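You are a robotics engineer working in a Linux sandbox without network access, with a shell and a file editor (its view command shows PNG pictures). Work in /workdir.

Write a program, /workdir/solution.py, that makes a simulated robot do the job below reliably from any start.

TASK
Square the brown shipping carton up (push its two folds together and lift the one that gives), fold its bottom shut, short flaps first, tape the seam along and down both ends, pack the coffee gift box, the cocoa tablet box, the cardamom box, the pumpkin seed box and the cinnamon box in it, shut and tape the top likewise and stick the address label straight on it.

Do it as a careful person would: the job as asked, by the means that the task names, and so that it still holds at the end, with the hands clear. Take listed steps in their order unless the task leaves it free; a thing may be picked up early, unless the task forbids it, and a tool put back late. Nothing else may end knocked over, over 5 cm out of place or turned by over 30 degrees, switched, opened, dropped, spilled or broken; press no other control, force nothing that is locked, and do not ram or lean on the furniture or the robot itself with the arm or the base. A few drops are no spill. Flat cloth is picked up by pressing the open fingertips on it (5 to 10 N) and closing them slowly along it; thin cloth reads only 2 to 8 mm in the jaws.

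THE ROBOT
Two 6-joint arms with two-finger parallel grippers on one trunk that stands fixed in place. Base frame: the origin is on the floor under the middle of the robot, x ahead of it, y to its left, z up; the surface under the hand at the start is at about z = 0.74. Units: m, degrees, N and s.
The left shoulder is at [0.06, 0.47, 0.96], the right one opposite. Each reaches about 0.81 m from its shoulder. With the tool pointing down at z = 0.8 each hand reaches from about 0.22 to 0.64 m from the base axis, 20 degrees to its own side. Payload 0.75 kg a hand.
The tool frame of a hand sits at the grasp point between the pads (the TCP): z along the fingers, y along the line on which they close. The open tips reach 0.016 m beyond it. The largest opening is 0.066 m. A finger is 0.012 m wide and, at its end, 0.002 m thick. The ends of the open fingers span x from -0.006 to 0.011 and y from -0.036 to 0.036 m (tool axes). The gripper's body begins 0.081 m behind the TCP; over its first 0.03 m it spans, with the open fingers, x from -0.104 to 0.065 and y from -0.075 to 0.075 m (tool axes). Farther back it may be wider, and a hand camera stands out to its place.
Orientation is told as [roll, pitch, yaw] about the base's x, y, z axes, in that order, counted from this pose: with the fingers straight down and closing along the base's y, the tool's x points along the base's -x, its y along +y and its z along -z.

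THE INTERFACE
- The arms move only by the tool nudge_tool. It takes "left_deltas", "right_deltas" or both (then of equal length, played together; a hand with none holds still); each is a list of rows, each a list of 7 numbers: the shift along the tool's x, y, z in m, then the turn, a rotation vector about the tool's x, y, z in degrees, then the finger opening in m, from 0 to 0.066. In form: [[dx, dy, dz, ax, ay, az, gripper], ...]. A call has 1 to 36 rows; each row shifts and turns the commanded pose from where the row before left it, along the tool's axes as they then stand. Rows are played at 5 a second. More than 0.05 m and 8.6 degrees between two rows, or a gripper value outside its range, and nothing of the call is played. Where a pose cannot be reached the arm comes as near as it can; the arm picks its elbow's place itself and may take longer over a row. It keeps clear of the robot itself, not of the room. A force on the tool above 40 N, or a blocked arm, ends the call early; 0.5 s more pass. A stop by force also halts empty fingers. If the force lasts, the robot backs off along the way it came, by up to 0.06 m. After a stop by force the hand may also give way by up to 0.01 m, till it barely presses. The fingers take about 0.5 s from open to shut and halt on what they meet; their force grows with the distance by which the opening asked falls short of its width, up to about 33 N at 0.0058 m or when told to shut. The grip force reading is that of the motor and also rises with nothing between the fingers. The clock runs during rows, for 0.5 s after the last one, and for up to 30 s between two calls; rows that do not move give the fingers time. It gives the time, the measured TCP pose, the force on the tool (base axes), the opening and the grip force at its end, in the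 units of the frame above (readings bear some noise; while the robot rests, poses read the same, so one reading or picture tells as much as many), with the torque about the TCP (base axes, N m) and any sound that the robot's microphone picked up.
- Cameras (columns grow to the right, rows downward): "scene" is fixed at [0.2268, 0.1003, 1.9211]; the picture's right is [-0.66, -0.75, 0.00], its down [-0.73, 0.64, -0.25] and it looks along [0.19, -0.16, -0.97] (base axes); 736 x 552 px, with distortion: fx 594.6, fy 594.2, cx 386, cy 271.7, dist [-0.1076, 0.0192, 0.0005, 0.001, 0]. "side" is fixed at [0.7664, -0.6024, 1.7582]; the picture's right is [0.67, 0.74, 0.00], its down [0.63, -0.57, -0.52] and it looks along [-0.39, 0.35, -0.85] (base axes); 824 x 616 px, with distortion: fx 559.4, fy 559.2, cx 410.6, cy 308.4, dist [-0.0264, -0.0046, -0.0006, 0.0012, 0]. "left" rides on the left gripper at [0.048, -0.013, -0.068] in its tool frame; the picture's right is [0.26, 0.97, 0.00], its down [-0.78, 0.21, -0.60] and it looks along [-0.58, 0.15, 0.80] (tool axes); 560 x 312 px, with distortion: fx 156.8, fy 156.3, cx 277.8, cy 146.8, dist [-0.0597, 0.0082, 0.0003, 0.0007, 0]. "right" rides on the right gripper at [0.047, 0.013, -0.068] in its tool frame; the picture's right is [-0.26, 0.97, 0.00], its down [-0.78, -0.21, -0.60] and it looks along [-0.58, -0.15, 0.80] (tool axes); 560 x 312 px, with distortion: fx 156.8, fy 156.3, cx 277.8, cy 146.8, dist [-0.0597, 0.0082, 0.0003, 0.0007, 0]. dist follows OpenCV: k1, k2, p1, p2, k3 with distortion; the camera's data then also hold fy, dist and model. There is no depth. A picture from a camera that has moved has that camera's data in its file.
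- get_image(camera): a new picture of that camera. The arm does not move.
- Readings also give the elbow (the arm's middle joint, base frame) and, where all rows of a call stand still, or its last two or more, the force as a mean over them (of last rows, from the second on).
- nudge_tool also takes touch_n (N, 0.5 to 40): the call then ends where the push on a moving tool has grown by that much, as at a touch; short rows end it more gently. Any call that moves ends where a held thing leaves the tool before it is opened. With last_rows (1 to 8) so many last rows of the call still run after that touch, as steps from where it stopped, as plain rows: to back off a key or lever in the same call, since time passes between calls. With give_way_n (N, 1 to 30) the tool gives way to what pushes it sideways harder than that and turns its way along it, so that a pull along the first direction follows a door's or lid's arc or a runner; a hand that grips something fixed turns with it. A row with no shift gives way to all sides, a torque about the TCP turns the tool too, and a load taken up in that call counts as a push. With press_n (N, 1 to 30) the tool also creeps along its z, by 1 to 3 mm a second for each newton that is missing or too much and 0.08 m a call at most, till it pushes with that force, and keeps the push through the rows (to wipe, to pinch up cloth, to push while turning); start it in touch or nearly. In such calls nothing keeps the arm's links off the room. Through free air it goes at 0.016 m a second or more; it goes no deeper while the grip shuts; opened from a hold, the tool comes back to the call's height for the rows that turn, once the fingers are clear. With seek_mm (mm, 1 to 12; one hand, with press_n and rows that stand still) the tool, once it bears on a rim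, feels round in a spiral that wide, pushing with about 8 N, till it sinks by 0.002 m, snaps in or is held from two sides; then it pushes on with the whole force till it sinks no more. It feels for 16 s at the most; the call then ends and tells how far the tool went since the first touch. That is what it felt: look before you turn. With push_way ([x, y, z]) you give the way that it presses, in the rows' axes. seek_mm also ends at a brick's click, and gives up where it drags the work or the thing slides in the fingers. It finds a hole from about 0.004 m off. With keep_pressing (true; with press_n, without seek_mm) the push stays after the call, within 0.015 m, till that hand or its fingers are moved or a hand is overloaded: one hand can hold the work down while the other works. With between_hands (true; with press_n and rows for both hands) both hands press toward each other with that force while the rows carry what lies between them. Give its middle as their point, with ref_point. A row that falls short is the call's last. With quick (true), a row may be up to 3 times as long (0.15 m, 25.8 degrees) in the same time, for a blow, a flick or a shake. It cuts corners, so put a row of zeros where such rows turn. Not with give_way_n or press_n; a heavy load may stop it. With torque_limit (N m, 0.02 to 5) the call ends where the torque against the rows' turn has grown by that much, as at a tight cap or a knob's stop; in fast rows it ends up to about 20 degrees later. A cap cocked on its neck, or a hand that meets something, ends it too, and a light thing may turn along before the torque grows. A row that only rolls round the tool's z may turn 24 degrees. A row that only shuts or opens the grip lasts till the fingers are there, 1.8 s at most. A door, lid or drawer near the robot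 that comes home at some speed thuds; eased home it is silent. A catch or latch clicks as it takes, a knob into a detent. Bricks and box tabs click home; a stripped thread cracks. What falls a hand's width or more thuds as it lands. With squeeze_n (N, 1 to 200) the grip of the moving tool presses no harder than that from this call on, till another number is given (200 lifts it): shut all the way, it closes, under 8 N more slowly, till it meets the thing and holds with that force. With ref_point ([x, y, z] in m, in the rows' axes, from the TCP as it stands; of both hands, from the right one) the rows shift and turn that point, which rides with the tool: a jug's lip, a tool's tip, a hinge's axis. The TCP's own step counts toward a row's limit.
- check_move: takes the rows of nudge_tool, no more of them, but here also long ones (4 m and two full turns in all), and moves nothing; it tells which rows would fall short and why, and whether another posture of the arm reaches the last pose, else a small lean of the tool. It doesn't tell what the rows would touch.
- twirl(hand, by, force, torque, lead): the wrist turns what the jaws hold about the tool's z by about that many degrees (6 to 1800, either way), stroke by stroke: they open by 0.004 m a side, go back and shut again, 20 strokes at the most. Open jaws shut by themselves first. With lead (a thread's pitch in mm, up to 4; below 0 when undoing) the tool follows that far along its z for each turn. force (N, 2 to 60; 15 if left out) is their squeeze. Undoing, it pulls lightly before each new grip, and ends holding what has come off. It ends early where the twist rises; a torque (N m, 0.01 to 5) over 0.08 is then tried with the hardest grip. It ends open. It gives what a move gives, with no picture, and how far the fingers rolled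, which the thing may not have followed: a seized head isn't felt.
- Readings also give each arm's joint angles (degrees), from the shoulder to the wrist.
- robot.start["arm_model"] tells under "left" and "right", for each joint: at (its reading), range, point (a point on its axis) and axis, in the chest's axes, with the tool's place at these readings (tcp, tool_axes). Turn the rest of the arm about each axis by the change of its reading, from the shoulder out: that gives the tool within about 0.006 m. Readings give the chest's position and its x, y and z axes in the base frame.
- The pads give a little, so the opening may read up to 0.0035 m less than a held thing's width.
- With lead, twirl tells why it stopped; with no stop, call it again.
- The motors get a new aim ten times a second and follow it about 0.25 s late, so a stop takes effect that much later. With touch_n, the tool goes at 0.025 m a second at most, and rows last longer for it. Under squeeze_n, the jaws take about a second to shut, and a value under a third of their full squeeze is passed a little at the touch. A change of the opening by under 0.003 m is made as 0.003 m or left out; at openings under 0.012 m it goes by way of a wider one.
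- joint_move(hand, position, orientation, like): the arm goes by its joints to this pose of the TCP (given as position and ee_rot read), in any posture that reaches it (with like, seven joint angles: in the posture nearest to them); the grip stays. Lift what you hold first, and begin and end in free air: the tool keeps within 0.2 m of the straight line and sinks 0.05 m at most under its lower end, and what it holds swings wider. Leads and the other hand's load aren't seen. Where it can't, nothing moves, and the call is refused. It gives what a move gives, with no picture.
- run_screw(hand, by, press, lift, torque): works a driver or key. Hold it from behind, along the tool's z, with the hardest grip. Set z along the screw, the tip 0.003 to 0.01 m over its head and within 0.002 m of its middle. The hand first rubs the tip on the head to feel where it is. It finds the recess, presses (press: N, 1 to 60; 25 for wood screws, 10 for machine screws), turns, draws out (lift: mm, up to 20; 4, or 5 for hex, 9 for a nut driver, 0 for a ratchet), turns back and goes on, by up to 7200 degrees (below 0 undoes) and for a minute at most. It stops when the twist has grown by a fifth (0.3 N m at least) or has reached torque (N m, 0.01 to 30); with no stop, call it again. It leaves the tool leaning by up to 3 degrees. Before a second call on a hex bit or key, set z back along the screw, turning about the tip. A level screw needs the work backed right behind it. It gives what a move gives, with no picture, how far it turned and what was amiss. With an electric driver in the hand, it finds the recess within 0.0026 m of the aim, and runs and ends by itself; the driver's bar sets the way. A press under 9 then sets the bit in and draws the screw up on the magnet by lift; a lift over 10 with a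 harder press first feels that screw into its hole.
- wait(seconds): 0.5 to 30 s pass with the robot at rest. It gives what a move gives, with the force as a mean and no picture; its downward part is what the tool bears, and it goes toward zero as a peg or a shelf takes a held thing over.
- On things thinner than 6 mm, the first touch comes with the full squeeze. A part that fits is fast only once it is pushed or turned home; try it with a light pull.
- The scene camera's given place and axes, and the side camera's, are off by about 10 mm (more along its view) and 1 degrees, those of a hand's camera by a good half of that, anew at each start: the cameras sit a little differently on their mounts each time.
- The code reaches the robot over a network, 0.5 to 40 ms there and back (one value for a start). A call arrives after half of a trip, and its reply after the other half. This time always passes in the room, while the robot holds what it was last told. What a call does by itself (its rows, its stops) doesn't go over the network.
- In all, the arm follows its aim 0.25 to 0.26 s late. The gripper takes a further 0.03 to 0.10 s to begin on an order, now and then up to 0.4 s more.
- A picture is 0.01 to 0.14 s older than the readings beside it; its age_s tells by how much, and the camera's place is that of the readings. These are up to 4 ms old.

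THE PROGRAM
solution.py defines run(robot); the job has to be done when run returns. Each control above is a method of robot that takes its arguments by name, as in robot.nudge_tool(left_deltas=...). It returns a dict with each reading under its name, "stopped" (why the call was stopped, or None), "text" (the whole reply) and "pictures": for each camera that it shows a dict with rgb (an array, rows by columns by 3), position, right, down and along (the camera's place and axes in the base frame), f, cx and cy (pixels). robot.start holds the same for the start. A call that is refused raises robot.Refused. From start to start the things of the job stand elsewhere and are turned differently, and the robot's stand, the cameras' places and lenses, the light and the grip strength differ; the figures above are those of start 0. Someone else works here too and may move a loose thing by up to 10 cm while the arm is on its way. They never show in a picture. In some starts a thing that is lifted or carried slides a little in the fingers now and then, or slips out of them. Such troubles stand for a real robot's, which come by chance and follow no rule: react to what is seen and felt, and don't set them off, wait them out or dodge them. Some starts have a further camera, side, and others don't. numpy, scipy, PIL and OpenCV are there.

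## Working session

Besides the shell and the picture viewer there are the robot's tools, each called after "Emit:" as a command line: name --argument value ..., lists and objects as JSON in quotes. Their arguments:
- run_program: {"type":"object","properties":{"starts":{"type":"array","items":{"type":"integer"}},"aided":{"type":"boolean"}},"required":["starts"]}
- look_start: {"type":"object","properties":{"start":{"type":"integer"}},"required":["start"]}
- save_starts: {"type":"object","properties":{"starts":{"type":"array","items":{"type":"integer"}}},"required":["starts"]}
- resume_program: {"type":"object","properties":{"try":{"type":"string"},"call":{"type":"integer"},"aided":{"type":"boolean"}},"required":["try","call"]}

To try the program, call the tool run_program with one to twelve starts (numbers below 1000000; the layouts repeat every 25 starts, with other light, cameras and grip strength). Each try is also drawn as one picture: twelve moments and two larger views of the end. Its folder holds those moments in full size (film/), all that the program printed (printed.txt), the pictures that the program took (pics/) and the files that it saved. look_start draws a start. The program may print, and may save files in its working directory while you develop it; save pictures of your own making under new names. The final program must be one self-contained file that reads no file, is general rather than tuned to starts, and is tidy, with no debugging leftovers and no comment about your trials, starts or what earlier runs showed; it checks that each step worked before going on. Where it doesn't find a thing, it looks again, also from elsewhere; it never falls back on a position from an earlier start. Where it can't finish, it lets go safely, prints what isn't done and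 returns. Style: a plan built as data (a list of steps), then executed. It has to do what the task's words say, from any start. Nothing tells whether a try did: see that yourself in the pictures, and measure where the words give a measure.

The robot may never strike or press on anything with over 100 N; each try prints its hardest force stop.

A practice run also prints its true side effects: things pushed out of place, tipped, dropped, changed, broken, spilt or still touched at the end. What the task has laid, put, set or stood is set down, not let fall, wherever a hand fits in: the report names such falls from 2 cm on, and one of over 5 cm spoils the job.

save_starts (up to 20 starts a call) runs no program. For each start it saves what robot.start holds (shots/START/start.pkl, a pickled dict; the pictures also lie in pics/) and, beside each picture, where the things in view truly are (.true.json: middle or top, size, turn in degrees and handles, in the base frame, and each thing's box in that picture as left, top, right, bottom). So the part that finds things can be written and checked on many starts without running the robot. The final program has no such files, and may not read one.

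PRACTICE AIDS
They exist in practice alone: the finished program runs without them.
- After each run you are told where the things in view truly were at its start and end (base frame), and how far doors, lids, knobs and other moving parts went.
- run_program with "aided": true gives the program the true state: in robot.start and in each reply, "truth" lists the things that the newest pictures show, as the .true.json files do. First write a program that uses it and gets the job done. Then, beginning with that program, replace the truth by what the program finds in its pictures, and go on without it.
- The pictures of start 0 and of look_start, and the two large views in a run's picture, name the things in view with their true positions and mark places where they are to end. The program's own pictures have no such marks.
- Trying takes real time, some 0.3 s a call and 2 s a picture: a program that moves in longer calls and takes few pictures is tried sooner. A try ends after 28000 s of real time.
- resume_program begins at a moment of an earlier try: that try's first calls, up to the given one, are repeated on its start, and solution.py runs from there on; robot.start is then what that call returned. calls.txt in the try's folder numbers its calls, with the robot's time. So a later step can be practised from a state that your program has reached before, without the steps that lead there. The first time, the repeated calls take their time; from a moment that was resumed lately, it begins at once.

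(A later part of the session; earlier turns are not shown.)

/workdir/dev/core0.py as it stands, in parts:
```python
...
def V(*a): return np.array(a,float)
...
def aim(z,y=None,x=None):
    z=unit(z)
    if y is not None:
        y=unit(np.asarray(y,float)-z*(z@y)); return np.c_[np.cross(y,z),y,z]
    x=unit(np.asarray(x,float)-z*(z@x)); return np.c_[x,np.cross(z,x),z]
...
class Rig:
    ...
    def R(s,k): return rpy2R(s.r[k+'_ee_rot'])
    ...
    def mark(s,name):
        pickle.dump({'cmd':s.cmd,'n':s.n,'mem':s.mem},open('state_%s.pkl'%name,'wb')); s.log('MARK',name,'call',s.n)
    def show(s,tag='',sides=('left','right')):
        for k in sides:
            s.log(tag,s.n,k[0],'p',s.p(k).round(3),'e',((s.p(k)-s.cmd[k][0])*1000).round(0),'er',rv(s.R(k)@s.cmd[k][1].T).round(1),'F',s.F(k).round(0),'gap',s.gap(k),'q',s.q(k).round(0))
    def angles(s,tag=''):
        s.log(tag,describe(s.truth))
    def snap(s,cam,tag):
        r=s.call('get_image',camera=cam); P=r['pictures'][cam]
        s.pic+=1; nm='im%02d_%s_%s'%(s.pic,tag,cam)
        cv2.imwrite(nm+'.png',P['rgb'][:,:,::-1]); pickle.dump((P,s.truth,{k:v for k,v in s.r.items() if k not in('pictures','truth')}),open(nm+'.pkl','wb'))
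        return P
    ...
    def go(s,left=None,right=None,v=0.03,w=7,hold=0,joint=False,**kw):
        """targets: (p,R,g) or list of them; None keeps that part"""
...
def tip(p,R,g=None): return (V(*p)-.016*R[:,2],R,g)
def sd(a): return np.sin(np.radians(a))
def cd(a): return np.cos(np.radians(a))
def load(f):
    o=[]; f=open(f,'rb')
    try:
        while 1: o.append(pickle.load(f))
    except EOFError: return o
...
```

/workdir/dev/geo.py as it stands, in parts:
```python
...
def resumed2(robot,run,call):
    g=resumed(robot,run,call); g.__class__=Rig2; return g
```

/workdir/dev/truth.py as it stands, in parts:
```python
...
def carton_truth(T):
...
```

```bash
cd /workdir; ls; ls dev tools; wc -l dev/*.py; cat dev/core0.py
```

```text
dev
pics
runs
shots
solution.py
start0
tmp
tools
dev:
__pycache__
core0.py
geo.py
gunx.py
sqx.py
truth.py

tools:
crop.py
fitk.py
fitk2.py
handview.py
last.sh
mont.py
ortho.py
  157 dev/core0.py
   72 dev/geo.py
   23 dev/gunx.py
   27 dev/sqx.py
   46 dev/truth.py
  325 total
"""exploration helpers"""
import numpy as np, cv2, pickle, os, json
from scipy.spatial.transform import Rotation as Rot
from truth import *
np.set_printoptions(precision=4,suppress=True,linewidth=200)
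def V(*a): return np.array(a,float)
def unit(v): v=np.asarray(v,float); return v/np.linalg.norm(v)
def Rx(a): return Rot.from_euler('x',a,degrees=True).as_matrix()
def Ry(a): return Rot.from_euler('y',a,degrees=True).as_matrix()
def Rz(a): return Rot.from_euler('z',a,degrees=True).as_matrix()
DOWN=np.diag([-1.,1,-1])
def rpy2R(r): return Rot.from_euler('xyz',r,degrees=True).as_matrix()@DOWN
def R2rpy(R): return Rot.from_matrix(R@DOWN.T).as_euler('xyz',degrees=True)
def rv(R): return Rot.from_matrix(R).as_rotvec(degrees=True)
def vr(v): return Rot.from_rotvec(v,degrees=True).as_matrix()
def aim(z,y=None,x=None):
    z=unit(z)
    if y is not None:
        y=unit(np.asarray(y,float)-z*(z@y)); return np.c_[np.cross(y,z),y,z]
    x=unit(np.asarray(x,float)-z*(z@x)); return np.c_[x,np.cross(z,x),z]
SG={'left':-1,'right':1}
SH={'left':V(.06,.47,.96),'right':V(.06,-.47,.96)}
LO=V(-175,-104,2,-175,-105,-175); HI=V(175,70,178,175,126,175)
def fk(side,q):
    s=SG[side]; A=Rz(s*q[0]); F=A@Ry(q[1]+q[2]); R=F@Rz(s*q[3])@Ry(q[4])@Rz(s*q[5])
    e=SH[side]+A@Ry(q[1])@V(.06,0,.3); w=e+.3*F[:,2]
    return w+.1997*R[:,2],R
def wrap(a): return (a+180)%360-180
def ik(side,p,R,near=None):
    s=SG[side]; w=p-.1997*R[:,2]-SH[side]
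    h=np.degrees(np.arctan2(w[1],w[0])); r=np.hypot(w[0],w[1]); d=np.linalg.norm(w)
    a=np.hypot(.06,.3); c=(d*d-a*a-.09)/(2*a*.3)
    if abs(c)>1: return None
    e=np.degrees(np.arccos(c)); u=np.degrees(np.arctan2(r,w[2])-np.arctan2(.3*np.sin(np.radians(e)),a+.3*c))
    q2=u-11.31; q3=e+11.31
    M=(Rz(h)@Ry(q2+q3)).T@R
    b=np.degrees(np.arccos(np.clip(M[2,2],-1,1))); q4=np.degrees(np.arctan2(M[1,2],M[0,2])); q6=np.degrees(np.arctan2(M[2,1],-M[2,0]))
    S=[V(s*h,q2,q3,s*q4,b,s*q6),V(s*h,q2,q3,wrap(s*q4+180),-b,wrap(s*q6+180))]
    if near is None: near=V(0,0,0,0,90,0)
    return min(S,key=lambda q:np.abs(q-near)[3:].sum())
def ok(q,m=2): return q is not None and (q>LO+m).all() and (q<HI-m).all()
class Rig:
    def __init__(s,robot,state=None):
        s.robot=robot; s.n=0; s.pic=0; s.logf=open('log.txt','a'); s.r=None; s.truth={}
        s.take(robot.start)
        if state: s.cmd=state['cmd']; s.n=state['n']; s.mem=state.get('mem',{})
        else:
            s.cmd={k:[s.p(k),s.R(k),0.066] for k in SG}; s.mem={}
    def take(s,r):
        if 'left_position' in r: s.r=r
        if 'truth' in r:
            s.truth={t['name'].replace('brown shipping ',''):t for t in r['truth']}
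    def log(s,*a): print(*a,file=s.logf,flush=True)
    def p(s,k): return V(*s.r[k+'_position'])
    def R(s,k): return rpy2R(s.r[k+'_ee_rot'])
    def q(s,k): return np.delete(V(*s.r[k+'_joint angles']),2)
    def F(s,k): return V(*s.r[k+'_contact_force'])
    def gap(s,k): return s.r[k+'_finger_gap']
    def call(s,name,**kw):
        s.n+=1
        r=getattr(s.robot,name)(**kw); s.take(r)
        if r.get('stopped'): s.log('STOP',s.n,r['stopped'])
        for l in r['text'].split('\n'):
            if 'sound' in l or 'heard' in l: s.log('SND',s.n,l)
            if 'out of reach' in l: s.log('REACH',s.n,l[:200])
        return r
    def mark(s,name):
        pickle.dump({'cmd':s.cmd,'n':s.n,'mem':s.mem},open('state_%s.pkl'%name,'wb')); s.log('MARK',name,'call',s.n)
    def show(s,tag='',sides=('left','right')):
        for k in sides:
            s.log(tag,s.n,k[0],'p',s.p(k).round(3),'e',((s.p(k)-s.cmd[k][0])*1000).round(0),'er',rv(s.R(k)@s.cmd[k][1].T).round(1),'F',s.F(k).round(0),'gap',s.gap(k),'q',s.q(k).round(0))
    def angles(s,tag=''):
        s.log(tag,describe(s.truth))
    def snap(s,cam,tag):
        r=s.call('get_image',camera=cam); P=r['pictures'][cam]
        s.pic+=1; nm='im%02d_%s_%s'%(s.pic,tag,cam)
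        cv2.imwrite(nm+'.png',P['rgb'][:,:,::-1]); pickle.dump((P,s.truth,{k:v for k,v in s.r.items() if k not in('pictures','truth')}),open(nm+'.pkl','wb'))
        return P
    def rows(s,k,path):
        out=[]; p,R,g=s.cmd[k]
        for P,Q,G in path:
            out.append([*(R.T@(P-p)),*rv(R.T@Q),float(np.clip(G,0,0.066))]); p,R=P,Q
        return [[float(x) for x in r] for r in out]
    def play(s,paths,**kw):
        n=len(next(iter(paths.values())))
        for i in range(0,n,36):
            a={k+'_deltas':s.rows(k,v[i:i+36]) for k,v in paths.items()}
            r=s.call('nudge_tool',**a,**kw)
            for k,v in paths.items(): s.cmd[k]=list(v[i:i+36][-1])
            with open('data.pkl','ab') as f: pickle.dump(({k:list(v) for k,v in s.cmd.items()},{k:v for k,v in r.items() if k not in('truth','pictures')}),f)
            if r['stopped']:
                for k in paths: s.cmd[k]=[s.p(k),s.R(k),s.cmd[k][2]]
                return r
        return r
    def go(s,left=None,right=None,v=0.03,w=7,hold=0,joint=False,**kw):
        """targets: (p,R,g) or list of them; None keeps that part"""
        T={k:(t if isinstance(t,list) else [t]) for k,t in(('left',left),('right',right)) if t is not None}
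        paths={k:[] for k in T}; cur={k:list(s.cmd[k]) for k in T}; qq={k:s.q(k) for k in T}
        for j in range(max(len(t) for t in T.values())):
            seg={}
            for k,t in T.items():
                a=cur[k]; b=list(t[min(j,len(t)-1)])+[None]*3
                b=[a[i] if b[i] is None else b[i] for i in range(3)]; seg[k]=(a,b); cur[k]=b
            n=max(max(int(np.ceil(np.linalg.norm(b[0]-a[0])/v)),int(np.ceil(np.linalg.norm(rv(a[1].T@b[1]))/w)),1) for a,b in seg.values())
            if joint:
                Q={}
                for k,(a,b) in seg.items():
                    qa=ik(k,a[0],a[1],qq[k]); qb=ik(k,b[0],b[1]); 
                    if not ok(qb): raise RuntimeError('unreach %s %s %s'%(k,b[0],qb))
                    Q[k]=(qa,qb); qq[k]=qb
                    P=[fk(k,qa+(qb-qa)*u) for u in np.linspace(0,1,21)]
                    n=max(n,int(20*max(max(np.linalg.norm(x[0]-y[0])/v,np.linalg.norm(rv(x[1].T@y[1]))/w) for x,y in zip(P,P[1:])))+1)
            for k,(a,b) in seg.items():
                for u in np.arange(1,n+1)/n:
                    if joint: paths[k].append((*fk(k,Q[k][0]+(Q[k][1]-Q[k][0])*u),b[2]))
                    else:
                        paths[k].append((a[0]+(b[0]-a[0])*u,a[1]@vr(rv(a[1].T@b[1])*u),b[2]))
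                        q=ik(k,*paths[k][-1][:2],qq[k])
                        if not ok(q,0): raise RuntimeError('unreach %s %s %s'%(k,paths[k][-1][0],q))
                        qq[k]=q
        for k in paths: paths[k]+=[paths[k][-1]]*hold
        return s.play(paths,**kw)
def settle(g,n=2,**T):
    for i in range(n):
        g.go(**{k:(g.cmd[k][0]+(t[0]-g.p(k)),vr(rv(t[1]@g.R(k).T))@g.cmd[k][1],None) for k,t in T.items()},hold=1)
def project(P,X):
    X=np.atleast_2d(X); M=np.array([P['right'],P['down'],P['along']]); c=(X-P['position'])@M.T
    x,y=c[:,0]/c[:,2],c[:,1]/c[:,2]; k1,k2,p1,p2,k3=P['dist']; r2=x*x+y*y; f=1+k1*r2+k2*r2*r2+k3*r2**3
    return np.c_[P['f']*(x*f+2*p1*x*y+p2*(r2+2*x*x))+P['cx'],P['fy']*(y*f+p1*(r2+2*y*y)+2*p2*x*y)+P['cy']]
def rays(P,uv):
    K=np.array([[P['f'],0,P['cx']],[0,P['fy'],P['cy']],[0,0,1]])
    n=cv2.undistortPointsIter(np.asarray(uv,float).reshape(-1,1,2),K,np.asarray(P['dist'],float),None,None,(3,50,1e-9)).reshape(-1,2)
    return np.c_[n,np.ones(len(n))]@np.array([P['right'],P['down'],P['along']])
def onz(P,uv,z):
    d=rays(P,uv); return P['position']+d*((z-P['position'][2])/d[:,2])[:,None]
def campose(side,c,target,up=(0,0,1),roll=0):
    """tool pose that puts the hand camera at c looking at target"""
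    s=SG[side]; C=np.c_[unit([-.26*s,.97,0]),unit([-.78,-.21*s,-.6]),unit([-.58,-.15*s,.8])]
    u,_,vt=np.linalg.svd(C); C=u@vt
    a=unit(V(*target)-V(*c)); d=unit(V(*up)-a*(a@V(*up))); W=np.c_[np.cross(d,a),d,a]@Rz(roll)
    R=W@C.T; return V(*c)-R@V(.047,.013*s,-.068),R
def tip(p,R,g=None): return (V(*p)-.016*R[:,2],R,g)
def sd(a): return np.sin(np.radians(a))
def cd(a): return np.cos(np.radians(a))
def load(f):
    o=[]; f=open(f,'rb')
    try:
        while 1: o.append(pickle.load(f))
    except EOFError: return o
def resumed(robot,run,call):
    D=load('/workdir/runs/%s/data.pkl'%run); t=robot.start['time_s']
    cmd,r=[d for d in D if d[1]['time_s']<=t+.05][-1]
    g=Rig(robot,dict(cmd=cmd,n=call))
    if r['stopped']:
        for k in SG: g.cmd[k]=[V(*r[k+'_position']),rpy2R(r[k+'_ee_rot']),cmd[k][2]]
    with open('data.pkl','ab') as f: pickle.dump((g.cmd,r),f)
    return g
```

```bash
cd /workdir; cat dev/truth.py dev/geo.py dev/sqx.py dev/gunx.py; cat solution.py; cat tools/last.sh
```

```text
"""development only: the carton's full pose from the aided truth"""
import numpy as np
from scipy.spatial.transform import Rotation as Rot
from scipy.optimize import least_squares
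def carton_truth(T):
    T={k.replace('brown shipping ',''):v for k,v in T.items()}
    th=None
    for n in('right wall','left wall','back wall'):
        if 'carton '+n in T: th=T['carton '+n]['now']; th=180-th if n=='back wall' else th; break
    def model(th):
        t=np.radians(th); d=np.array([0,-np.cos(t),np.sin(t)]); nr=np.array([0,-np.sin(t),-np.cos(t)]); z0=.0015; h=.0018
        A=np.array([0,-.12,z0]); B=np.array([0,.12,z0]); C=A+.17*d; D=B+.17*d; X=np.array([1.,0,0]); Y=np.array([0,1.,0])
        W={'front':(np.zeros(3),.051,Y),'back':((C+D)/2+[0,0,h],.051,-Y),'right':(A+.085*d+h*nr,.047,-d),'left':(B+.085*d-h*nr,.047,d)}
        P=[];Q=[]
        def add(a,b): P.append(a);Q.append(b)
        def addv(a,b): VP.append(a);VQ.append(b)
        VP=[];VQ=[]
        if 'carton' in T: add(np.zeros(3),T['carton']['centre'])
        if 'carton inside' in T: add(np.array([-.045,0,.0865]),T['carton inside']['top'])
        for n,(c,x,ax) in W.items():
            t=T.get('carton %s wall'%n)
            if t: add(c,t['centre']); add({'right':A,'back':C,'left':D}[n],t['pivot']); addv(-X,t['axis'])
            for e,s in(('bottom',-1),('top',1)):
                t=T.get('carton %s %s flap'%(n,e))
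                if t: add(c+s*x*X,t['pivot']); addv(-s*ax,t['axis'])
        return map(np.array,(P,Q,VP,VQ))
    def fit(th):
        P,Q,VP,VQ=model(th)
        if len(P)<2 or len(VP)<1: return None
        R=Rot.align_vectors(np.r_[Q-Q.mean(0),VQ*.1],np.r_[P-P.mean(0),VP*.1])[0].as_matrix(); t=Q.mean(0)-R@P.mean(0)
        return np.abs(P@R.T+t-Q).mean()+.1*np.abs(VP@R.T-VQ).mean(),R,t,th
    F=[f for f in map(fit,[th] if th is not None else np.arange(2,178,1.)) if f]
    if not F: return None
    e,R,t,th=min(F,key=lambda f:f[0])
    fl={''.join(w[0] for w in n.split()[1:3]):v['now'] for n,v in T.items() if n.endswith('flap')}
    c=t+R@np.array([0,-.085*np.cos(np.radians(th)),.0015+.085*np.sin(np.radians(th))])
    return dict(R=R,t=t,c=c,th=th,fl=fl,err=e)
def describe(T):
    C=carton_truth(T); s=''
    if C:
        R=C['R']; s='th=%.1f c=%s top=%s long=%s '%(C['th'],C['c'].round(3),R[:,0].round(2),R[:,1].round(2))+' '.join('%s=%.0f'%(k,v) for k,v in sorted(C['fl'].items(),key=lambda kv:kv[0][::-1]) if abs(v)>.5 or C['th']>20)
    return s
def gun_truth(T):
    t=T.get('red tape gun')
    if not t: return None
    c=np.array(t['centre']); h=np.array(t['handles'][0]); return dict(c=c,h=h,d=(c-h)/np.linalg.norm(c-h),tilt=t['tilt'],yaw=t['yaw'],z=t['foot_top_z'])
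"""clearance checks for designing poses"""
from core0 import *
def boxpts(x0,x1,y0,y1,z0,z1,h=.012):
    a=[np.linspace(u,v,max(2,int((v-u)/h)+2)) for u,v in((x0,x1),(y0,y1),(z0,z1))]
    G=np.stack(np.meshgrid(*a,indexing='ij'),-1); m=np.ones(G.shape[:3],bool); m[1:-1,1:-1,1:-1]=0; return G[m]
def hand_parts(side,g):
    s=SG[side]; F=[]
    for z in np.arange(.016,-.082,-.008):
        w=min(.029,.006+(.016-z)*.33); o=min(.027,.002+(.016-z)*.4)
        F+=[(x,k*(g/2+y),z) for x in(-w,0,w) for y in(0,o) for k in(-1,1)]
    F=np.array(F)
    return dict(tip=F[F[:,2]>-.012],finger=F[F[:,2]<=-.012],rail=boxpts(-.025,.025,-.075,.075,-.107,-.081),motor=boxpts(-.045,.03,-.027,.027,-.225,-.1),
      d405=boxpts(-.113,-.04,-.023,.023,-.145,-.098),cam=boxpts(.03,.065,min(0,.03*s),max(0,.03*s),-.1,-.075))
def arm_pts(side,q):
    s=SG[side]; A=Rz(s*q[0]); F=A@Ry(q[1]+q[2]); e=SH[side]+A@Ry(q[1])@V(.06,0,.3); w=e+.3*F[:,2]
    return np.r_[np.linspace(SH[side],e,16),np.linspace(e,w,20)]
def panels(R,t,th,fl={}):
    """name -> (centre, axes(3x3 cols), half sizes)"""
    d=V(0,-cd(th),sd(th)); X=V(1,0,0); Y=V(0,1,0); A=V(0,-.12,.0015); B=V(0,.12,.0015); P={}
    for n,c,e,h,hh in(('f',V(0,0,.0015),Y,.12,.051),('b',V(0,0,.0015)+.17*d,-Y,.12,.051),('r',A+.085*d,-d,.085,.047),('l',B+.085*d,d,.085,.047)):
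        nin=np.cross(X,e); P[n]=(t+R@c,R@np.c_[X,e,nin],V(hh,h,.002))
        for m,s in(('b',-1),('t',1)):
            a=fl.get(n+m,0); u=s*X*cd(a)+nin*sd(a)
            P[n+m]=(t+R@(c+s*hh*X+.0425*u),R@np.c_[u,e,np.cross(u,e)],V(.0425,h-.002,.002))
    return P
def boxdist(X,b):
    d=np.abs((X-b[0])@b[1])-b[2]; return np.linalg.norm(np.maximum(d,0),axis=1)+np.minimum(d.max(1),0)
FIX={'table':(V(.65,0,.70),np.eye(3),V(.43,1,.04)),'plate':(V(-.1,0,.80),np.eye(3),V(.27,.7,.03))}
def clear(side,pose,B,lim=.012,skip=('tip',),q=None):
    p,R,g=pose; out=[]; B={**B,**FIX}
    parts={n:p+X@R.T for n,X in hand_parts(side,.066 if g is None else g).items() if n not in skip}
    q=ik(side,p,R,q)
    if q is None: return ['UNREACH']
    if not ok(q): out.append('LIMIT%s'%q.round(0))
    for n,X in parts.items():
        for m,b in B.items():
            d=boxdist(X,b).min()
            if d<lim: out.append('%s-%s:%.0f'%(n,m,d*1000))
    X=arm_pts(side,q)[8:]
    for m,b in B.items():
        d=boxdist(X,b).min()-.03
        if d<lim: out.append('arm-%s:%.0f'%(m,d*1000))
    return out
def allpts(side,pose):
    p,R,g=pose; return np.vstack([p+X@R.T for X in hand_parts(side,.066 if g is None else g).values()])
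def hands_gap(L,Rr):
    from scipy.spatial import cKDTree
    return cKDTree(allpts('left',L)).query(allpts('right',Rr))[0].min()
def reach(side,pose): return np.linalg.norm(pose[0]-.1997*pose[1][:,2]-SH[side])
def world(g):
    B={}; C=carton_truth(g.truth)
    if C: g.mem['C']=C
    C=g.mem.get('C')
    if C: B=panels(C['R'],C['t'],C['th'],C['fl'])
    for n,t in g.truth.items():
        if n.endswith('box') or n.endswith('feeder'): B[n[:4]]=(V(*t['centre']),Rz(t['yaw']),V(*t['size'])/2)
    return B
class Rig2(Rig):
    warn=True
    def play(s,paths,**kw):
        if s.warn:
            B=world(s)
            for k,v in paths.items():
                W={}
                for i in range(0,len(v),2):
                    for c in clear(k,v[i],B,.004,q=s.q(k)):
                        a,_,b=c.partition(':'); 
                        if a not in W or (b and int(b)<W[a][0]): W[a]=(int(b or 0),i)
                if W: s.log('   warn',s.n+1,k[0],' '.join('%s:%d@%d'%(a,*b) for a,b in W.items())[:200])
        return Rig.play(s,paths,**kw)
def resumed2(robot,run,call):
    g=resumed(robot,run,call); g.__class__=Rig2; return g
from core0 import *
def frame(g):
    C=carton_truth(g.truth); c=C['t'].copy(); c[2]=0; return c,Rz(np.degrees(np.arctan2(C['R'][1,0],C['R'][0,0])))
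def pop(g):
    c,M=frame(g)
    RL=M@aim([0,-sd(15),-cd(15)],x=[0,1,0]); RR=lambda l:M@aim([0,sd(l),-cd(l)],x=[0,-1,0]); op=.04
    L=lambda d,z,x=0:tip(c+M@V(x,.12+d,z),RL,op); R=lambda d,z,x=0:tip(c+M@V(x,-.29-d,z),RR(0),op)
    g.go(left=L(.02,.80),right=R(.015,.82),joint=True)
    g.go(left=L(.02,.76),right=R(.012,.76)); g.go(left=L(.02,.738),right=R(.012,.738),hold=1,v=.004)
    g.go(left=L(-.014,.737,-.012),right=R(-.022,.742,-.005),v=.004,hold=3); g.angles('push'); g.show()
    for z in (.012,.024,.036,.048):
        g.go(right=R(-.022-z*.4,.742+z,-.005),v=.004,hold=2); g.angles('  z %.3f F %.0f'%(g.p('right')[2],g.F('right')[1]))
    if carton_truth(g.truth)['th']<4: return False
    g.go(left=L(0,.737,-.004),right=R(-.02,.80),v=.004); g.angles('relax')
    def arc(a,r,l=0,dz=0): return tip(c+M@V(0,-.12-.17*cd(a)+r,.745+.17*sd(a)+dz),RR(l),op)
    for a,r,l,dz in((25,.012,0,0),(45,.005,0,-.003),(55,0,10,-.008)):
        g.go(right=arc(a,r,l,dz),v=.005,hold=1); g.angles('  a%d F %.0f %.0f'%(a,g.F('left')[1],g.F('right')[1]))
    g.mark('pop'); return True
def pinch(R,t,th,side,tau=30,s=.09,back=0,g=.05,x=-.112):
    d=V(0,-cd(th),sd(th)); p=V(x,.12 if side=='left' else -.12,.0015)+s*d
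    z=V(cd(tau),0,0)-sd(tau)*d; Q=aim(z,x=-d)
    return (t+R@(p-back*z),R@Q,g)
def backgrip(th,psi=45,pitch=10,back=0,g=.04,x=-.114,y=None,flip=1):
    """tool pose in the carton frame for pinching the back bottom flap"""
    p=V(x,-.085*cd(th) if y is None else y,.0033+.17*sd(th)); z=V(cd(psi)*cd(pitch),sd(psi)*cd(pitch),-sd(pitch))
    Q=aim(z,x=flip*V(sd(psi),-cd(psi),0)); return p-back*z,Q,g
def inw(R,t,P): return (t+R@P[0],R@P[1],P[2])
from core0 import *
GX=.045
def gun(g,tag):
    t=gun_truth(g.truth)
    if t:
        R=g.R('right'); d=R.T@t['d']; h=R.T@(t['h']-g.p('right'))
        g.log(tag,g.n,'tilt',t['tilt'],'beta %.1f'%np.degrees(np.arctan2(d[2],-d[0])),'inpl %.1f'%np.degrees(np.arcsin(d[1])),'h',(h*1000).round(0),'gap',g.gap('right'),'F',g.F('right').round(0),'rol',roller(g).round(3),'e',((g.p('right')-g.cmd['right'][0])*1000).round(0))
ROL=V(.230-GX,-.028,0)
def roller(g): return g.p('right')+g.R('right')@DOWN@ROL
def gpose(rol,tyaw,al,dg=None):
    """tool pose with the roller centre at rol, travel yaw, elevation"""
    G=Rz(tyaw+180)@Rx(90)@Rz(-al)
    return (V(*rol)-G@ROL,G@DOWN,dg)
def pickgun(g,al=40):
    t=g.truth['red tape gun']; M=Rz(t['yaw']); h=V(*t['handles'][0]); R=M@DOWN
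    p=h+M@V(GX,0,0)
    T=(V(p[0],p[1],.82),R,.05); g.go(right=T,hold=1); settle(g,2,right=T)
    g.go(right=(g.cmd['right'][0]+V(0,0,-.05),None),v=.01,hold=1); T=(V(p[0],p[1],.767),R); settle(g,2,right=T)
    g.go(right=(None,None,0),hold=4); gun(g,'shut')
    p0=g.p('right'); c=h+M@V(.235,-.035,-.029); w=rv(M@Rx(90)@Rz(-al)@M.T)
    P=lambda u,dz:(c+vr(w*u)@(p0-c)+V(0,0,dz),vr(w*u)@R,0)
    for u,dz in((.15,.008),(.3,.01),(.45,.012),(.6,.012),(.7,.015),(.8,.04),(1,.1)):
        g.go(right=P(u,dz),v=.012,w=4,hold=1); gun(g,'roll%.2f'%u)
import sys; sys.path.insert(0,'/workdir/dev')
from sqx import *
from geo import *
def run(robot):
    g=resumed2(robot,'026_start0',21); g.snap('side','a'); g.warn=False
    c,M=frame(g); RR=lambda l:M@aim([0,sd(l),-cd(l)],x=[0,-1,0]); op=.04
    A=lambda a,s,dz:tip(c+M@V(0,s-.12-.17*cd(a)-.008,.745+.17*sd(a)-dz),RR(0),op)
    for i in range(4): g.call('wait',seconds=30); g.angles('held')
    for a in (80,70,60,50,40,30):
        g.go(right=A(a,0,.025),v=.008,hold=1); g.angles('back%d'%a)
    p=g.cmd['left'][0]; q=g.cmd['right'][0]
    g.go(left=(p+V(0,.03,.02),None),right=(q+V(0,-.03,.01),None),v=.01); g.angles('off')
    g.go(left=(p+V(0,.07,.17),None),right=(q+V(0,-.06,.15),None)); g.angles('off'); g.mark('set')
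#!/bin/bash
ls -d /workdir/runs/*/ | sort -V | tail -1
```

View /workdir/start0/pics/000_side.png

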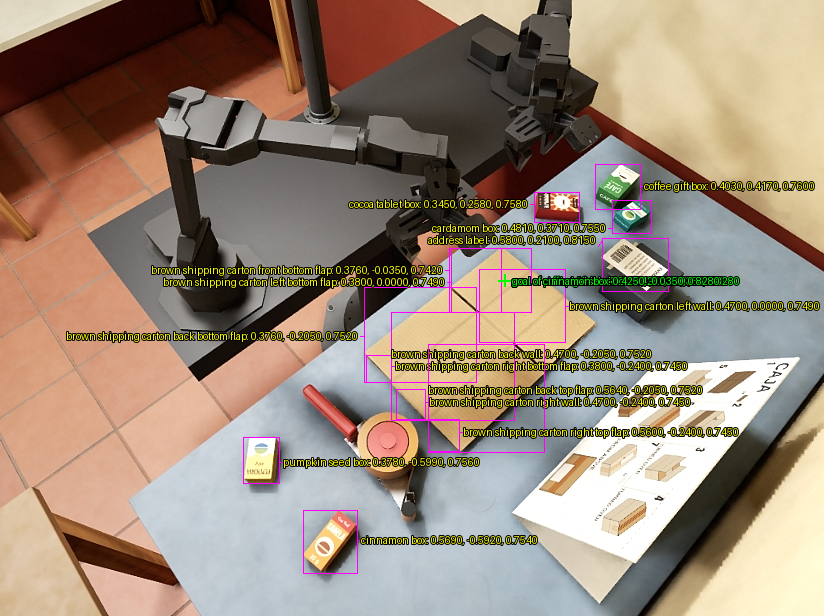

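```bash
cd /workdir; ls runs/026_start0; cat runs/026_start0/log.txt | tail -40; python3 -c "
import json
d=json.load(open('shots/0/pics/000_side.true.json')) if __import__('os').path.exists('shots/0/pics/000_side.true.json') else None
import glob
print(glob.glob('shots/0/**',recursive=True))
"
```

```text
calls.txt
data.pkl
film
film.png
im01_a_side.pkl
im01_a_side.png
im02_top_side.pkl
im02_top_side.png
im03_e_side.pkl
im03_e_side.png
log.txt
pics
printed.txt
solution.py
state_set.pkl
a35 th=18.9 c=[ 0.468 -0.116  0.789] top=[ 1.   -0.05  0.  ] long=[ 0.05  0.99 -0.09] 
a45 th=26.4 c=[ 0.467 -0.123  0.795] top=[ 1.   -0.07  0.  ] long=[ 0.07  1.   -0.07] fb=0 lb=0 rb=0 bt=0 lt=-0 rt=0
a55 th=43.1 c=[ 0.469 -0.127  0.802] top=[ 1.   -0.07  0.  ] long=[0.07 1.   0.  ] fb=0 lb=0 rb=0 bt=0 lt=-0 rt=0
a65 th=50.8 c=[ 0.473 -0.131  0.81 ] top=[ 1.   -0.08  0.  ] long=[0.08 1.   0.01] bb=0 fb=0 lb=0 rb=0 bt=0 lt=-0 rt=0
a75 th=59.8 c=[ 0.477 -0.133  0.818] top=[ 1.   -0.08  0.  ] long=[0.08 1.   0.02] bb=0 fb=0 lb=0 rb=0 bt=0 lt=-0 rt=0
a85 th=76.4 c=[ 0.48  -0.115  0.829] top=[ 1.   -0.08  0.  ] long=[0.08 1.   0.03] bb=0 fb=0 lb=0 rb=0 bt=0 lt=-0 rt=0
a90 th=84.2 c=[ 0.48  -0.106  0.831] top=[ 1.   -0.08  0.  ] long=[0.08 1.   0.03] bb=0 fb=0 lb=0 rb=0 bt=0 lt=-0 rt=0
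a95 th=90.7 c=[ 0.481 -0.098  0.832] top=[ 1.   -0.08 -0.  ] long=[0.08 1.   0.03] bb=0 fb=0 lb=0 rb=0 bt=0 lt=-0 rt=0
 21 l p [0.494 0.04  0.762] e [24. 17. 10.] er [-0.  -1.1  2.5] F [ 4. 14.  9.] gap 0.0399 q [  33.   55.   73.   65.   41. -104.]
 21 r p [ 0.473 -0.226  0.92 ] e [ 8. -3. 29.] er [ 1.6 -3.2 -0.3] F [-6. -7. 21.] gap 0.0395 q [ 31.  25.  82.  -0.  69. -57.]
back80 th=75.1 c=[ 0.479 -0.12   0.828] top=[ 1.   -0.08 -0.  ] long=[0.08 1.   0.03] lb=0 rb=0 bt=0 lt=-0 rt=0
back70 th=64.6 c=[ 0.476 -0.138  0.823] top=[ 1.   -0.07 -0.  ] long=[0.07 1.   0.03] lb=0 rb=0 bt=0 lt=-0 rt=0
back60 th=53.9 c=[ 0.475 -0.152  0.814] top=[ 1.   -0.07 -0.  ] long=[0.07 1.   0.03] lb=0 rb=0 lt=-0 rt=0
back50 th=46.0 c=[ 0.473 -0.165  0.806] top=[ 1.   -0.06  0.  ] long=[0.06 1.   0.03] lb=0 rb=0 lt=-0 rt=0
back40 th=37.8 c=[ 0.471 -0.176  0.797] top=[ 1.   -0.06  0.  ] long=[0.06 1.   0.03] lb=0 rb=0 lt=-0 rt=0
back30 th=28.2 c=[ 0.471 -0.184  0.785] top=[ 1.   -0.05  0.  ] long=[0.05 1.   0.03] lb=0 rb=0 lt=-0 rt=0
off th=26.4 c=[ 0.471 -0.185  0.781] top=[ 1.   -0.06  0.  ] long=[ 0.06  1.   -0.  ] lb=0 rb=0 lt=-0 rt=0
off th=26.4 c=[ 0.471 -0.185  0.781] top=[ 1.   -0.06  0.  ] long=[ 0.06  1.   -0.  ] lb=0 rb=0 lt=-0
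MARK set call 30
30s th=26.4 c=[ 0.471 -0.185  0.781] top=[ 1.   -0.06  0.  ] long=[ 0.06  1.   -0.  ] lb=0 lt=-0 rt=0
['shots/0/', 'shots/0/start.pkl', 'shots/0/pics', 'shots/0/pics/000_scene.png', 'shots/0/pics/000_left.json', 'shots/0/pics/000_left.png', 'shots/0/pics/000_side.true.json', 'shots/0/pics/000_scene.json', 'shots/0/pics/000_scene.true.json', 'shots/0/pics/000_right.true.json', 'shots/0/pics/000_right.png', 'shots/0/pics/000_left.true.json', 'shots/0/pics/000_side.json', 'shots/0/pics/000_right.json', 'shots/0/pics/000_side.png']
```

```bash
cd /workdir; python3 -c "
import json
d=json.load(open('shots/0/pics/000_side.true.json'))
for t in d['things']:
    t.pop('box',None); print(json.dumps(t)[:420])
print([k for k in d if k!='things'])
"
```

```text
{"name": "coffee gift box", "centre": [0.403, 0.417, 0.76], "size": [0.054, 0.1, 0.04], "yaw": -174.0, "tilt": 0, "foot_top_z": [0.74, 0.78]}
{"name": "brown shipping carton inside", "top": [0.425, -0.035, 0.828], "size": [0.228, 0.158], "yaw": -90.0}
{"name": "cocoa tablet box", "centre": [0.345, 0.258, 0.758], "size": [0.052, 0.095, 0.036], "yaw": -48.0, "tilt": 0, "foot_top_z": [0.74, 0.776]}
{"name": "cardamom box", "centre": [0.481, 0.371, 0.755], "size": [0.046, 0.07, 0.03], "yaw": 174.0, "tilt": 0, "foot_top_z": [0.74, 0.77]}
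{"name": "pumpkin seed box", "centre": [0.378, -0.599, 0.756], "size": [0.048, 0.075, 0.032], "yaw": -132.0, "tilt": 0, "foot_top_z": [0.74, 0.772]}
{"name": "cinnamon box", "centre": [0.569, -0.592, 0.754], "size": [0.04, 0.09, 0.028], "yaw": 11.0, "tilt": 0, "foot_top_z": [0.74, 0.768]}
{"name": "address label", "centre": [0.58, 0.21, 0.815], "size": [0.076, 0.114, 0.0], "yaw": -90.0, "tilt": 0, "foot_top_z": [0.814, 0.816]}
{"name": "brown shipping carton back bottom flap", "centre": [0.376, -0.205, 0.752], "handles": [[0.341, -0.244, 0.752]], "moves": "turns", "axis": [0.0, -1.0, 0.0], "pivot": [0.419, -0.205, 0.752], "now": 0.0, "shut_open": [90.0, 0.0]}
{"name": "brown shipping carton left bottom flap", "centre": [0.38, 0.0, 0.749], "handles": [[0.345, -0.027, 0.75]], "moves": "turns", "axis": [0.0, -1.0, 0.03], "pivot": [0.423, 0.0, 0.749], "now": 0.0, "shut_open": [90.0, 0.0]}
{"name": "brown shipping carton right bottom flap", "centre": [0.38, -0.24, 0.745], "handles": [[0.345, -0.213, 0.744]], "moves": "turns", "axis": [0.0, 1.0, -0.03], "pivot": [0.423, -0.24, 0.745], "now": -0.0, "shut_open": [90.0, 0.0]}
{"name": "brown shipping carton back wall", "centre": [0.47, -0.205, 0.752], "moves": "turns", "axis": [-1.0, 0.0, 0.0], "pivot": [0.47, -0.325, 0.75], "now": 178.0, "shut_open": [90.0, 0.0]}
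{"name": "brown shipping carton right wall", "centre": [0.47, -0.24, 0.745], "moves": "turns", "axis": [-1.0, 0.0, 0.0], "pivot": [0.47, -0.155, 0.743], "now": 2.0, "shut_open": [90.0, 0.0]}
{"name": "brown shipping carton front bottom flap", "centre": [0.376, -0.035, 0.742], "handles": [[0.341, 0.004, 0.742]], "moves": "turns", "axis": [0.0, 1.0, 0.0], "pivot": [0.419, -0.035, 0.742], "now": 0.0, "shut_open": [90.0, 0.0]}
{"name": "brown shipping carton left wall", "centre": [0.47, 0.0, 0.749], "moves": "turns", "axis": [-1.0, 0.0, 0.0], "pivot": [0.47, -0.085, 0.75], "now": 2.0, "shut_open": [90.0, 0.0]}
{"name": "brown shipping carton back top flap", "centre": [0.564, -0.205, 0.752], "handles": [[0.599, -0.205, 0.752]], "moves": "turns", "axis": [0.0, 1.0, 0.0], "pivot": [0.521, -0.205, 0.752], "now": 0.0, "shut_open": [90.0, 0.0]}
{"name": "brown shipping carton right top flap", "centre": [0.56, -0.24, 0.745], "handles": [[0.595, -0.24, 0.745]], "moves": "turns", "axis": [0.0, -1.0, 0.03], "pivot": [0.517, -0.24, 0.745], "now": -0.0, "shut_open": [90.0, 0.0]}
['time_s']
```

```bash
cd /workdir; cat > solution.py <<'EOF'
import sys; sys.path.insert(0,'/workdir/dev')
from sqx import *
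from geo import *
def run(robot):
    g=resumed2(robot,'026_start0',21); g.snap('side','a')
    p=g.cmd['left'][0]
    g.go(left=(p+V(0,.04,.03),None,0),v=.01); g.angles('off'); g.show()
    C=carton_truth(g.truth); R,t=C['R'],C['t']
    def F(a,r=.06,off=0,yaw=-60,pitch=35,z=.05):
        u=V(-cd(a),-sd(a),0); n=V(-sd(a),cd(a),0)
        Q=aim([cd(yaw)*cd(pitch),sd(yaw)*cd(pitch),-sd(pitch)],x=[0,0,-1])
        return tip(t+R@(V(-.047,.12,z)+r*u+off*n),R@Q,0)
    g.go(left=F(0,off=.04,z=.09)); g.go(left=F(0,off=.02)); g.snap('left','b'); g.angles('pre')
    def yw(a): return np.interp(a,[0,90,140],[-60,-30,-10])
    for top in (45,90,115,140):
        for a in range(0,top+1,15): g.go(left=F(a,yaw=yw(a)),v=.008)
        g.go(left=F(top,yaw=yw(top)),hold=2); g.angles('at%d'%top); g.show()
        for a in range(top,-1,-15): g.go(left=F(a,yaw=yw(a)),v=.012)
        g.go(left=F(0,off=.02),hold=2); g.angles('  rel')
    g.snap('side','e'); g.mark('f')
EOF
```

```text
(no output)
```

Emit:
resume_program --try "026_start0" --call 21 --aided true

```text
start 0: the program crashed; ended at 41 s after 7 calls; force stops 1, the hardest at 40 N; side effects: enc carton left bottom is still touched; picture: runs/028_start0/film.png
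truly, at the start (base frame, m): coffee gift box middle [0.403, 0.417, 0.76], turned -174.0 degrees; brown shipping carton inside top [0.425, -0.035, 0.828], turned -90.0 degrees; cocoa tablet box middle [0.345, 0.258, 0.758], turned -48.0 degrees; cardamom box middle [0.481, 0.371, 0.755], turned 174.0 degrees; pumpkin seed box middle [0.378, -0.599, 0.756], turned -132.0 degrees; cinnamon box middle [0.569, -0.592, 0.754], turned 11.0 degrees; address label middle [0.58, 0.21, 0.815], turned -90.0 degrees; brown shipping carton back bottom flap middle [0.376, -0.205, 0.752], turned to 0.0 degrees (shut 90.0, open 0.0); brown shipping carton left bottom flap middle [0.38, 0.0, 0.749], turned to 0.0 degrees (shut 90.0, open 0.0); brown shipping carton right bottom flap middle [0.38, -0.24, 0.745], turned to -0.0 degrees (shut 90.0, open 0.0); brown shipping carton back wall middle [0.47, -0.205, 0.752], turned to 178.0 degrees (shut 90.0, open 0.0); brown shipping carton right wall middle [0.47, -0.24, 0.745], turned to 2.0 degrees (shut 90.0, open 0.0); brown shipping carton front bottom flap middle [0.376, -0.035, 0.742], turned to 0.0 degrees (shut 90.0, open 0.0); brown shipping carton left wall middle [0.47, 0.0, 0.749], turned to 2.0 degrees (shut 90.0, open 0.0); brown shipping carton back top flap middle [0.564, -0.205, 0.752], turned to 0.0 degrees (shut 90.0, open 0.0); brown shipping carton right top flap middle [0.56, -0.24, 0.745], turned to -0.0 degrees (shut 90.0, open 0.0)
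truly, at the end (base frame, m): brown shipping carton middle [0.487, -0.018, 0.742], turned -94.0 degrees; coffee gift box middle [0.403, 0.417, 0.76], turned -174.0 degrees; brown shipping carton inside top [0.443, -0.015, 0.828], turned -94.0 degrees; cocoa tablet box middle [0.345, 0.258, 0.758], turned -48.0 degrees; cardamom box middle [0.481, 0.371, 0.755], turned 174.0 degrees; pumpkin seed box middle [0.378, -0.599, 0.756], turned -132.0 degrees; cinnamon box middle [0.569, -0.592, 0.754], turned 11.0 degrees; address label middle [0.58, 0.21, 0.815], turned -90.0 degrees; brown shipping carton left bottom flap middle [0.401, 0.034, 0.786], turned to 0.0 degrees (shut 90.0, open 0.0); brown shipping carton front bottom flap middle [0.394, -0.011, 0.742], turned to 0.4 degrees (shut 90.0, open 0.0); brown shipping carton back wall middle [0.476, -0.168, 0.826], turned to 151.8 degrees (shut 90.0, open 0.0); brown shipping carton left wall middle [0.491, 0.027, 0.786], turned to 28.2 degrees (shut 90.0, open 0.0); brown shipping carton right wall middle [0.472, -0.214, 0.782], turned to 28.2 degrees (shut 90.0, open 0.0); brown shipping carton back top flap middle [0.569, -0.175, 0.826], turned to 0.0 degrees (shut 90.0, open 0.0); brown shipping carton back bottom flap middle [0.382, -0.16, 0.826], turned to 0.0 degrees (shut 90.0, open 0.0); brown shipping carton right top flap middle [0.562, -0.22, 0.782], turned to 0.3 degrees (shut 90.0, open 0.0)
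truly, parts that move: brown shipping carton back bottom flap turns from 90 (shut) to 0 (open) degrees: 0 at the start, 0 to 0 on the way, 0 at the end; brown shipping carton left bottom flap turns from 90 (shut) to 0 (open) degrees: 0 at the start, 0 to 0 on the way, 0 at the end; brown shipping carton right bottom flap turns from 90 (shut) to 0 (open) degrees: -0 at the start, -0 to 0.2 on the way, 0.2 at the end; brown shipping carton back wall turns from 90 (shut) to 0 (open) degrees: 178 at the start, 87.8 to 178 on the way, 151.8 at the end; brown shipping carton right wall turns from 90 (shut) to 0 (open) degrees: 2 at the start, 2 to 92.2 on the way, 28.2 at the end; brown shipping carton front bottom flap turns from 90 (shut) to 0 (open) degrees: 0 at the start, 0 to 0.4 on the way, 0.4 at the end; brown shipping carton left wall turns from 90 (shut) to 0 (open) degrees: 2 at the start, 2 to 92.2 on the way, 28.2 at the end; brown shipping carton back top flap turns from 90 (shut) to 0 (open) degrees: 0 at the start, 0 to 0 on the way, 0 at the end
Traceback (most recent call last):
  File "solution.py", line 16, in run
    for a in range(0,top+1,15): g.go(left=F(a,yaw=yw(a)),v=.008)
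                                ~~~~^^^^^^^^^^^^^^^^^^^^^^^^^^^^
  File "/workdir/dev/core0.py", line 119, in go
    if not ok(q,0): raise RuntimeError('unreach %s %s %s'%(k,paths[k][-1][0],q))
                    ^^^^^^^^^^^^^^^^^^^^^^^^^^^^^^^^^^^^^^^^^^^^^^^^^^^^^^^^^^^^
RuntimeError: unreach left [0.3868 0.0088 0.8085] [ 54.5399  36.0044 107.1908 178.623   16.7287 179.4837]
```

```bash
cd /workdir; cat $(tools/last.sh)/log.txt | cut -c1-200
```

```text
   warn 23 l finger-l:3@0 d405-l:-1@0 d405-lb:3@0
STOP 23 stopped in row 2 (left hand): the force on the tool passed its limit at 40 N (the readings are from after the stop); the commanded pose is now the measured one
off th=92.2 c=[ 0.483 -0.099  0.832] top=[ 0.99 -0.1  -0.  ] long=[0.1  0.99 0.03] fb=0 lb=0 rb=0 bt=0 lt=-0 rt=0
 23 l p [0.49  0.037 0.762] e [0. 0. 0.] er [0. 0. 0.] F [-0. -1.  1.] gap 0.0315 q [  34.   55.   74.   66.   42. -105.]
 23 r p [ 0.473 -0.226  0.92 ] e [ 8. -2. 30.] er [ 1.8 -3.2 -0.7] F [6. 4. 8.] gap 0.0399 q [ 31.  25.  82.  -0.  69. -57.]
pre th=29.2 c=[ 0.482 -0.092  0.785] top=[ 1.   -0.08  0.  ] long=[ 0.08  1.   -0.  ] bb=0 fb=0 lb=0 rb=0 bt=0 rt=0
```

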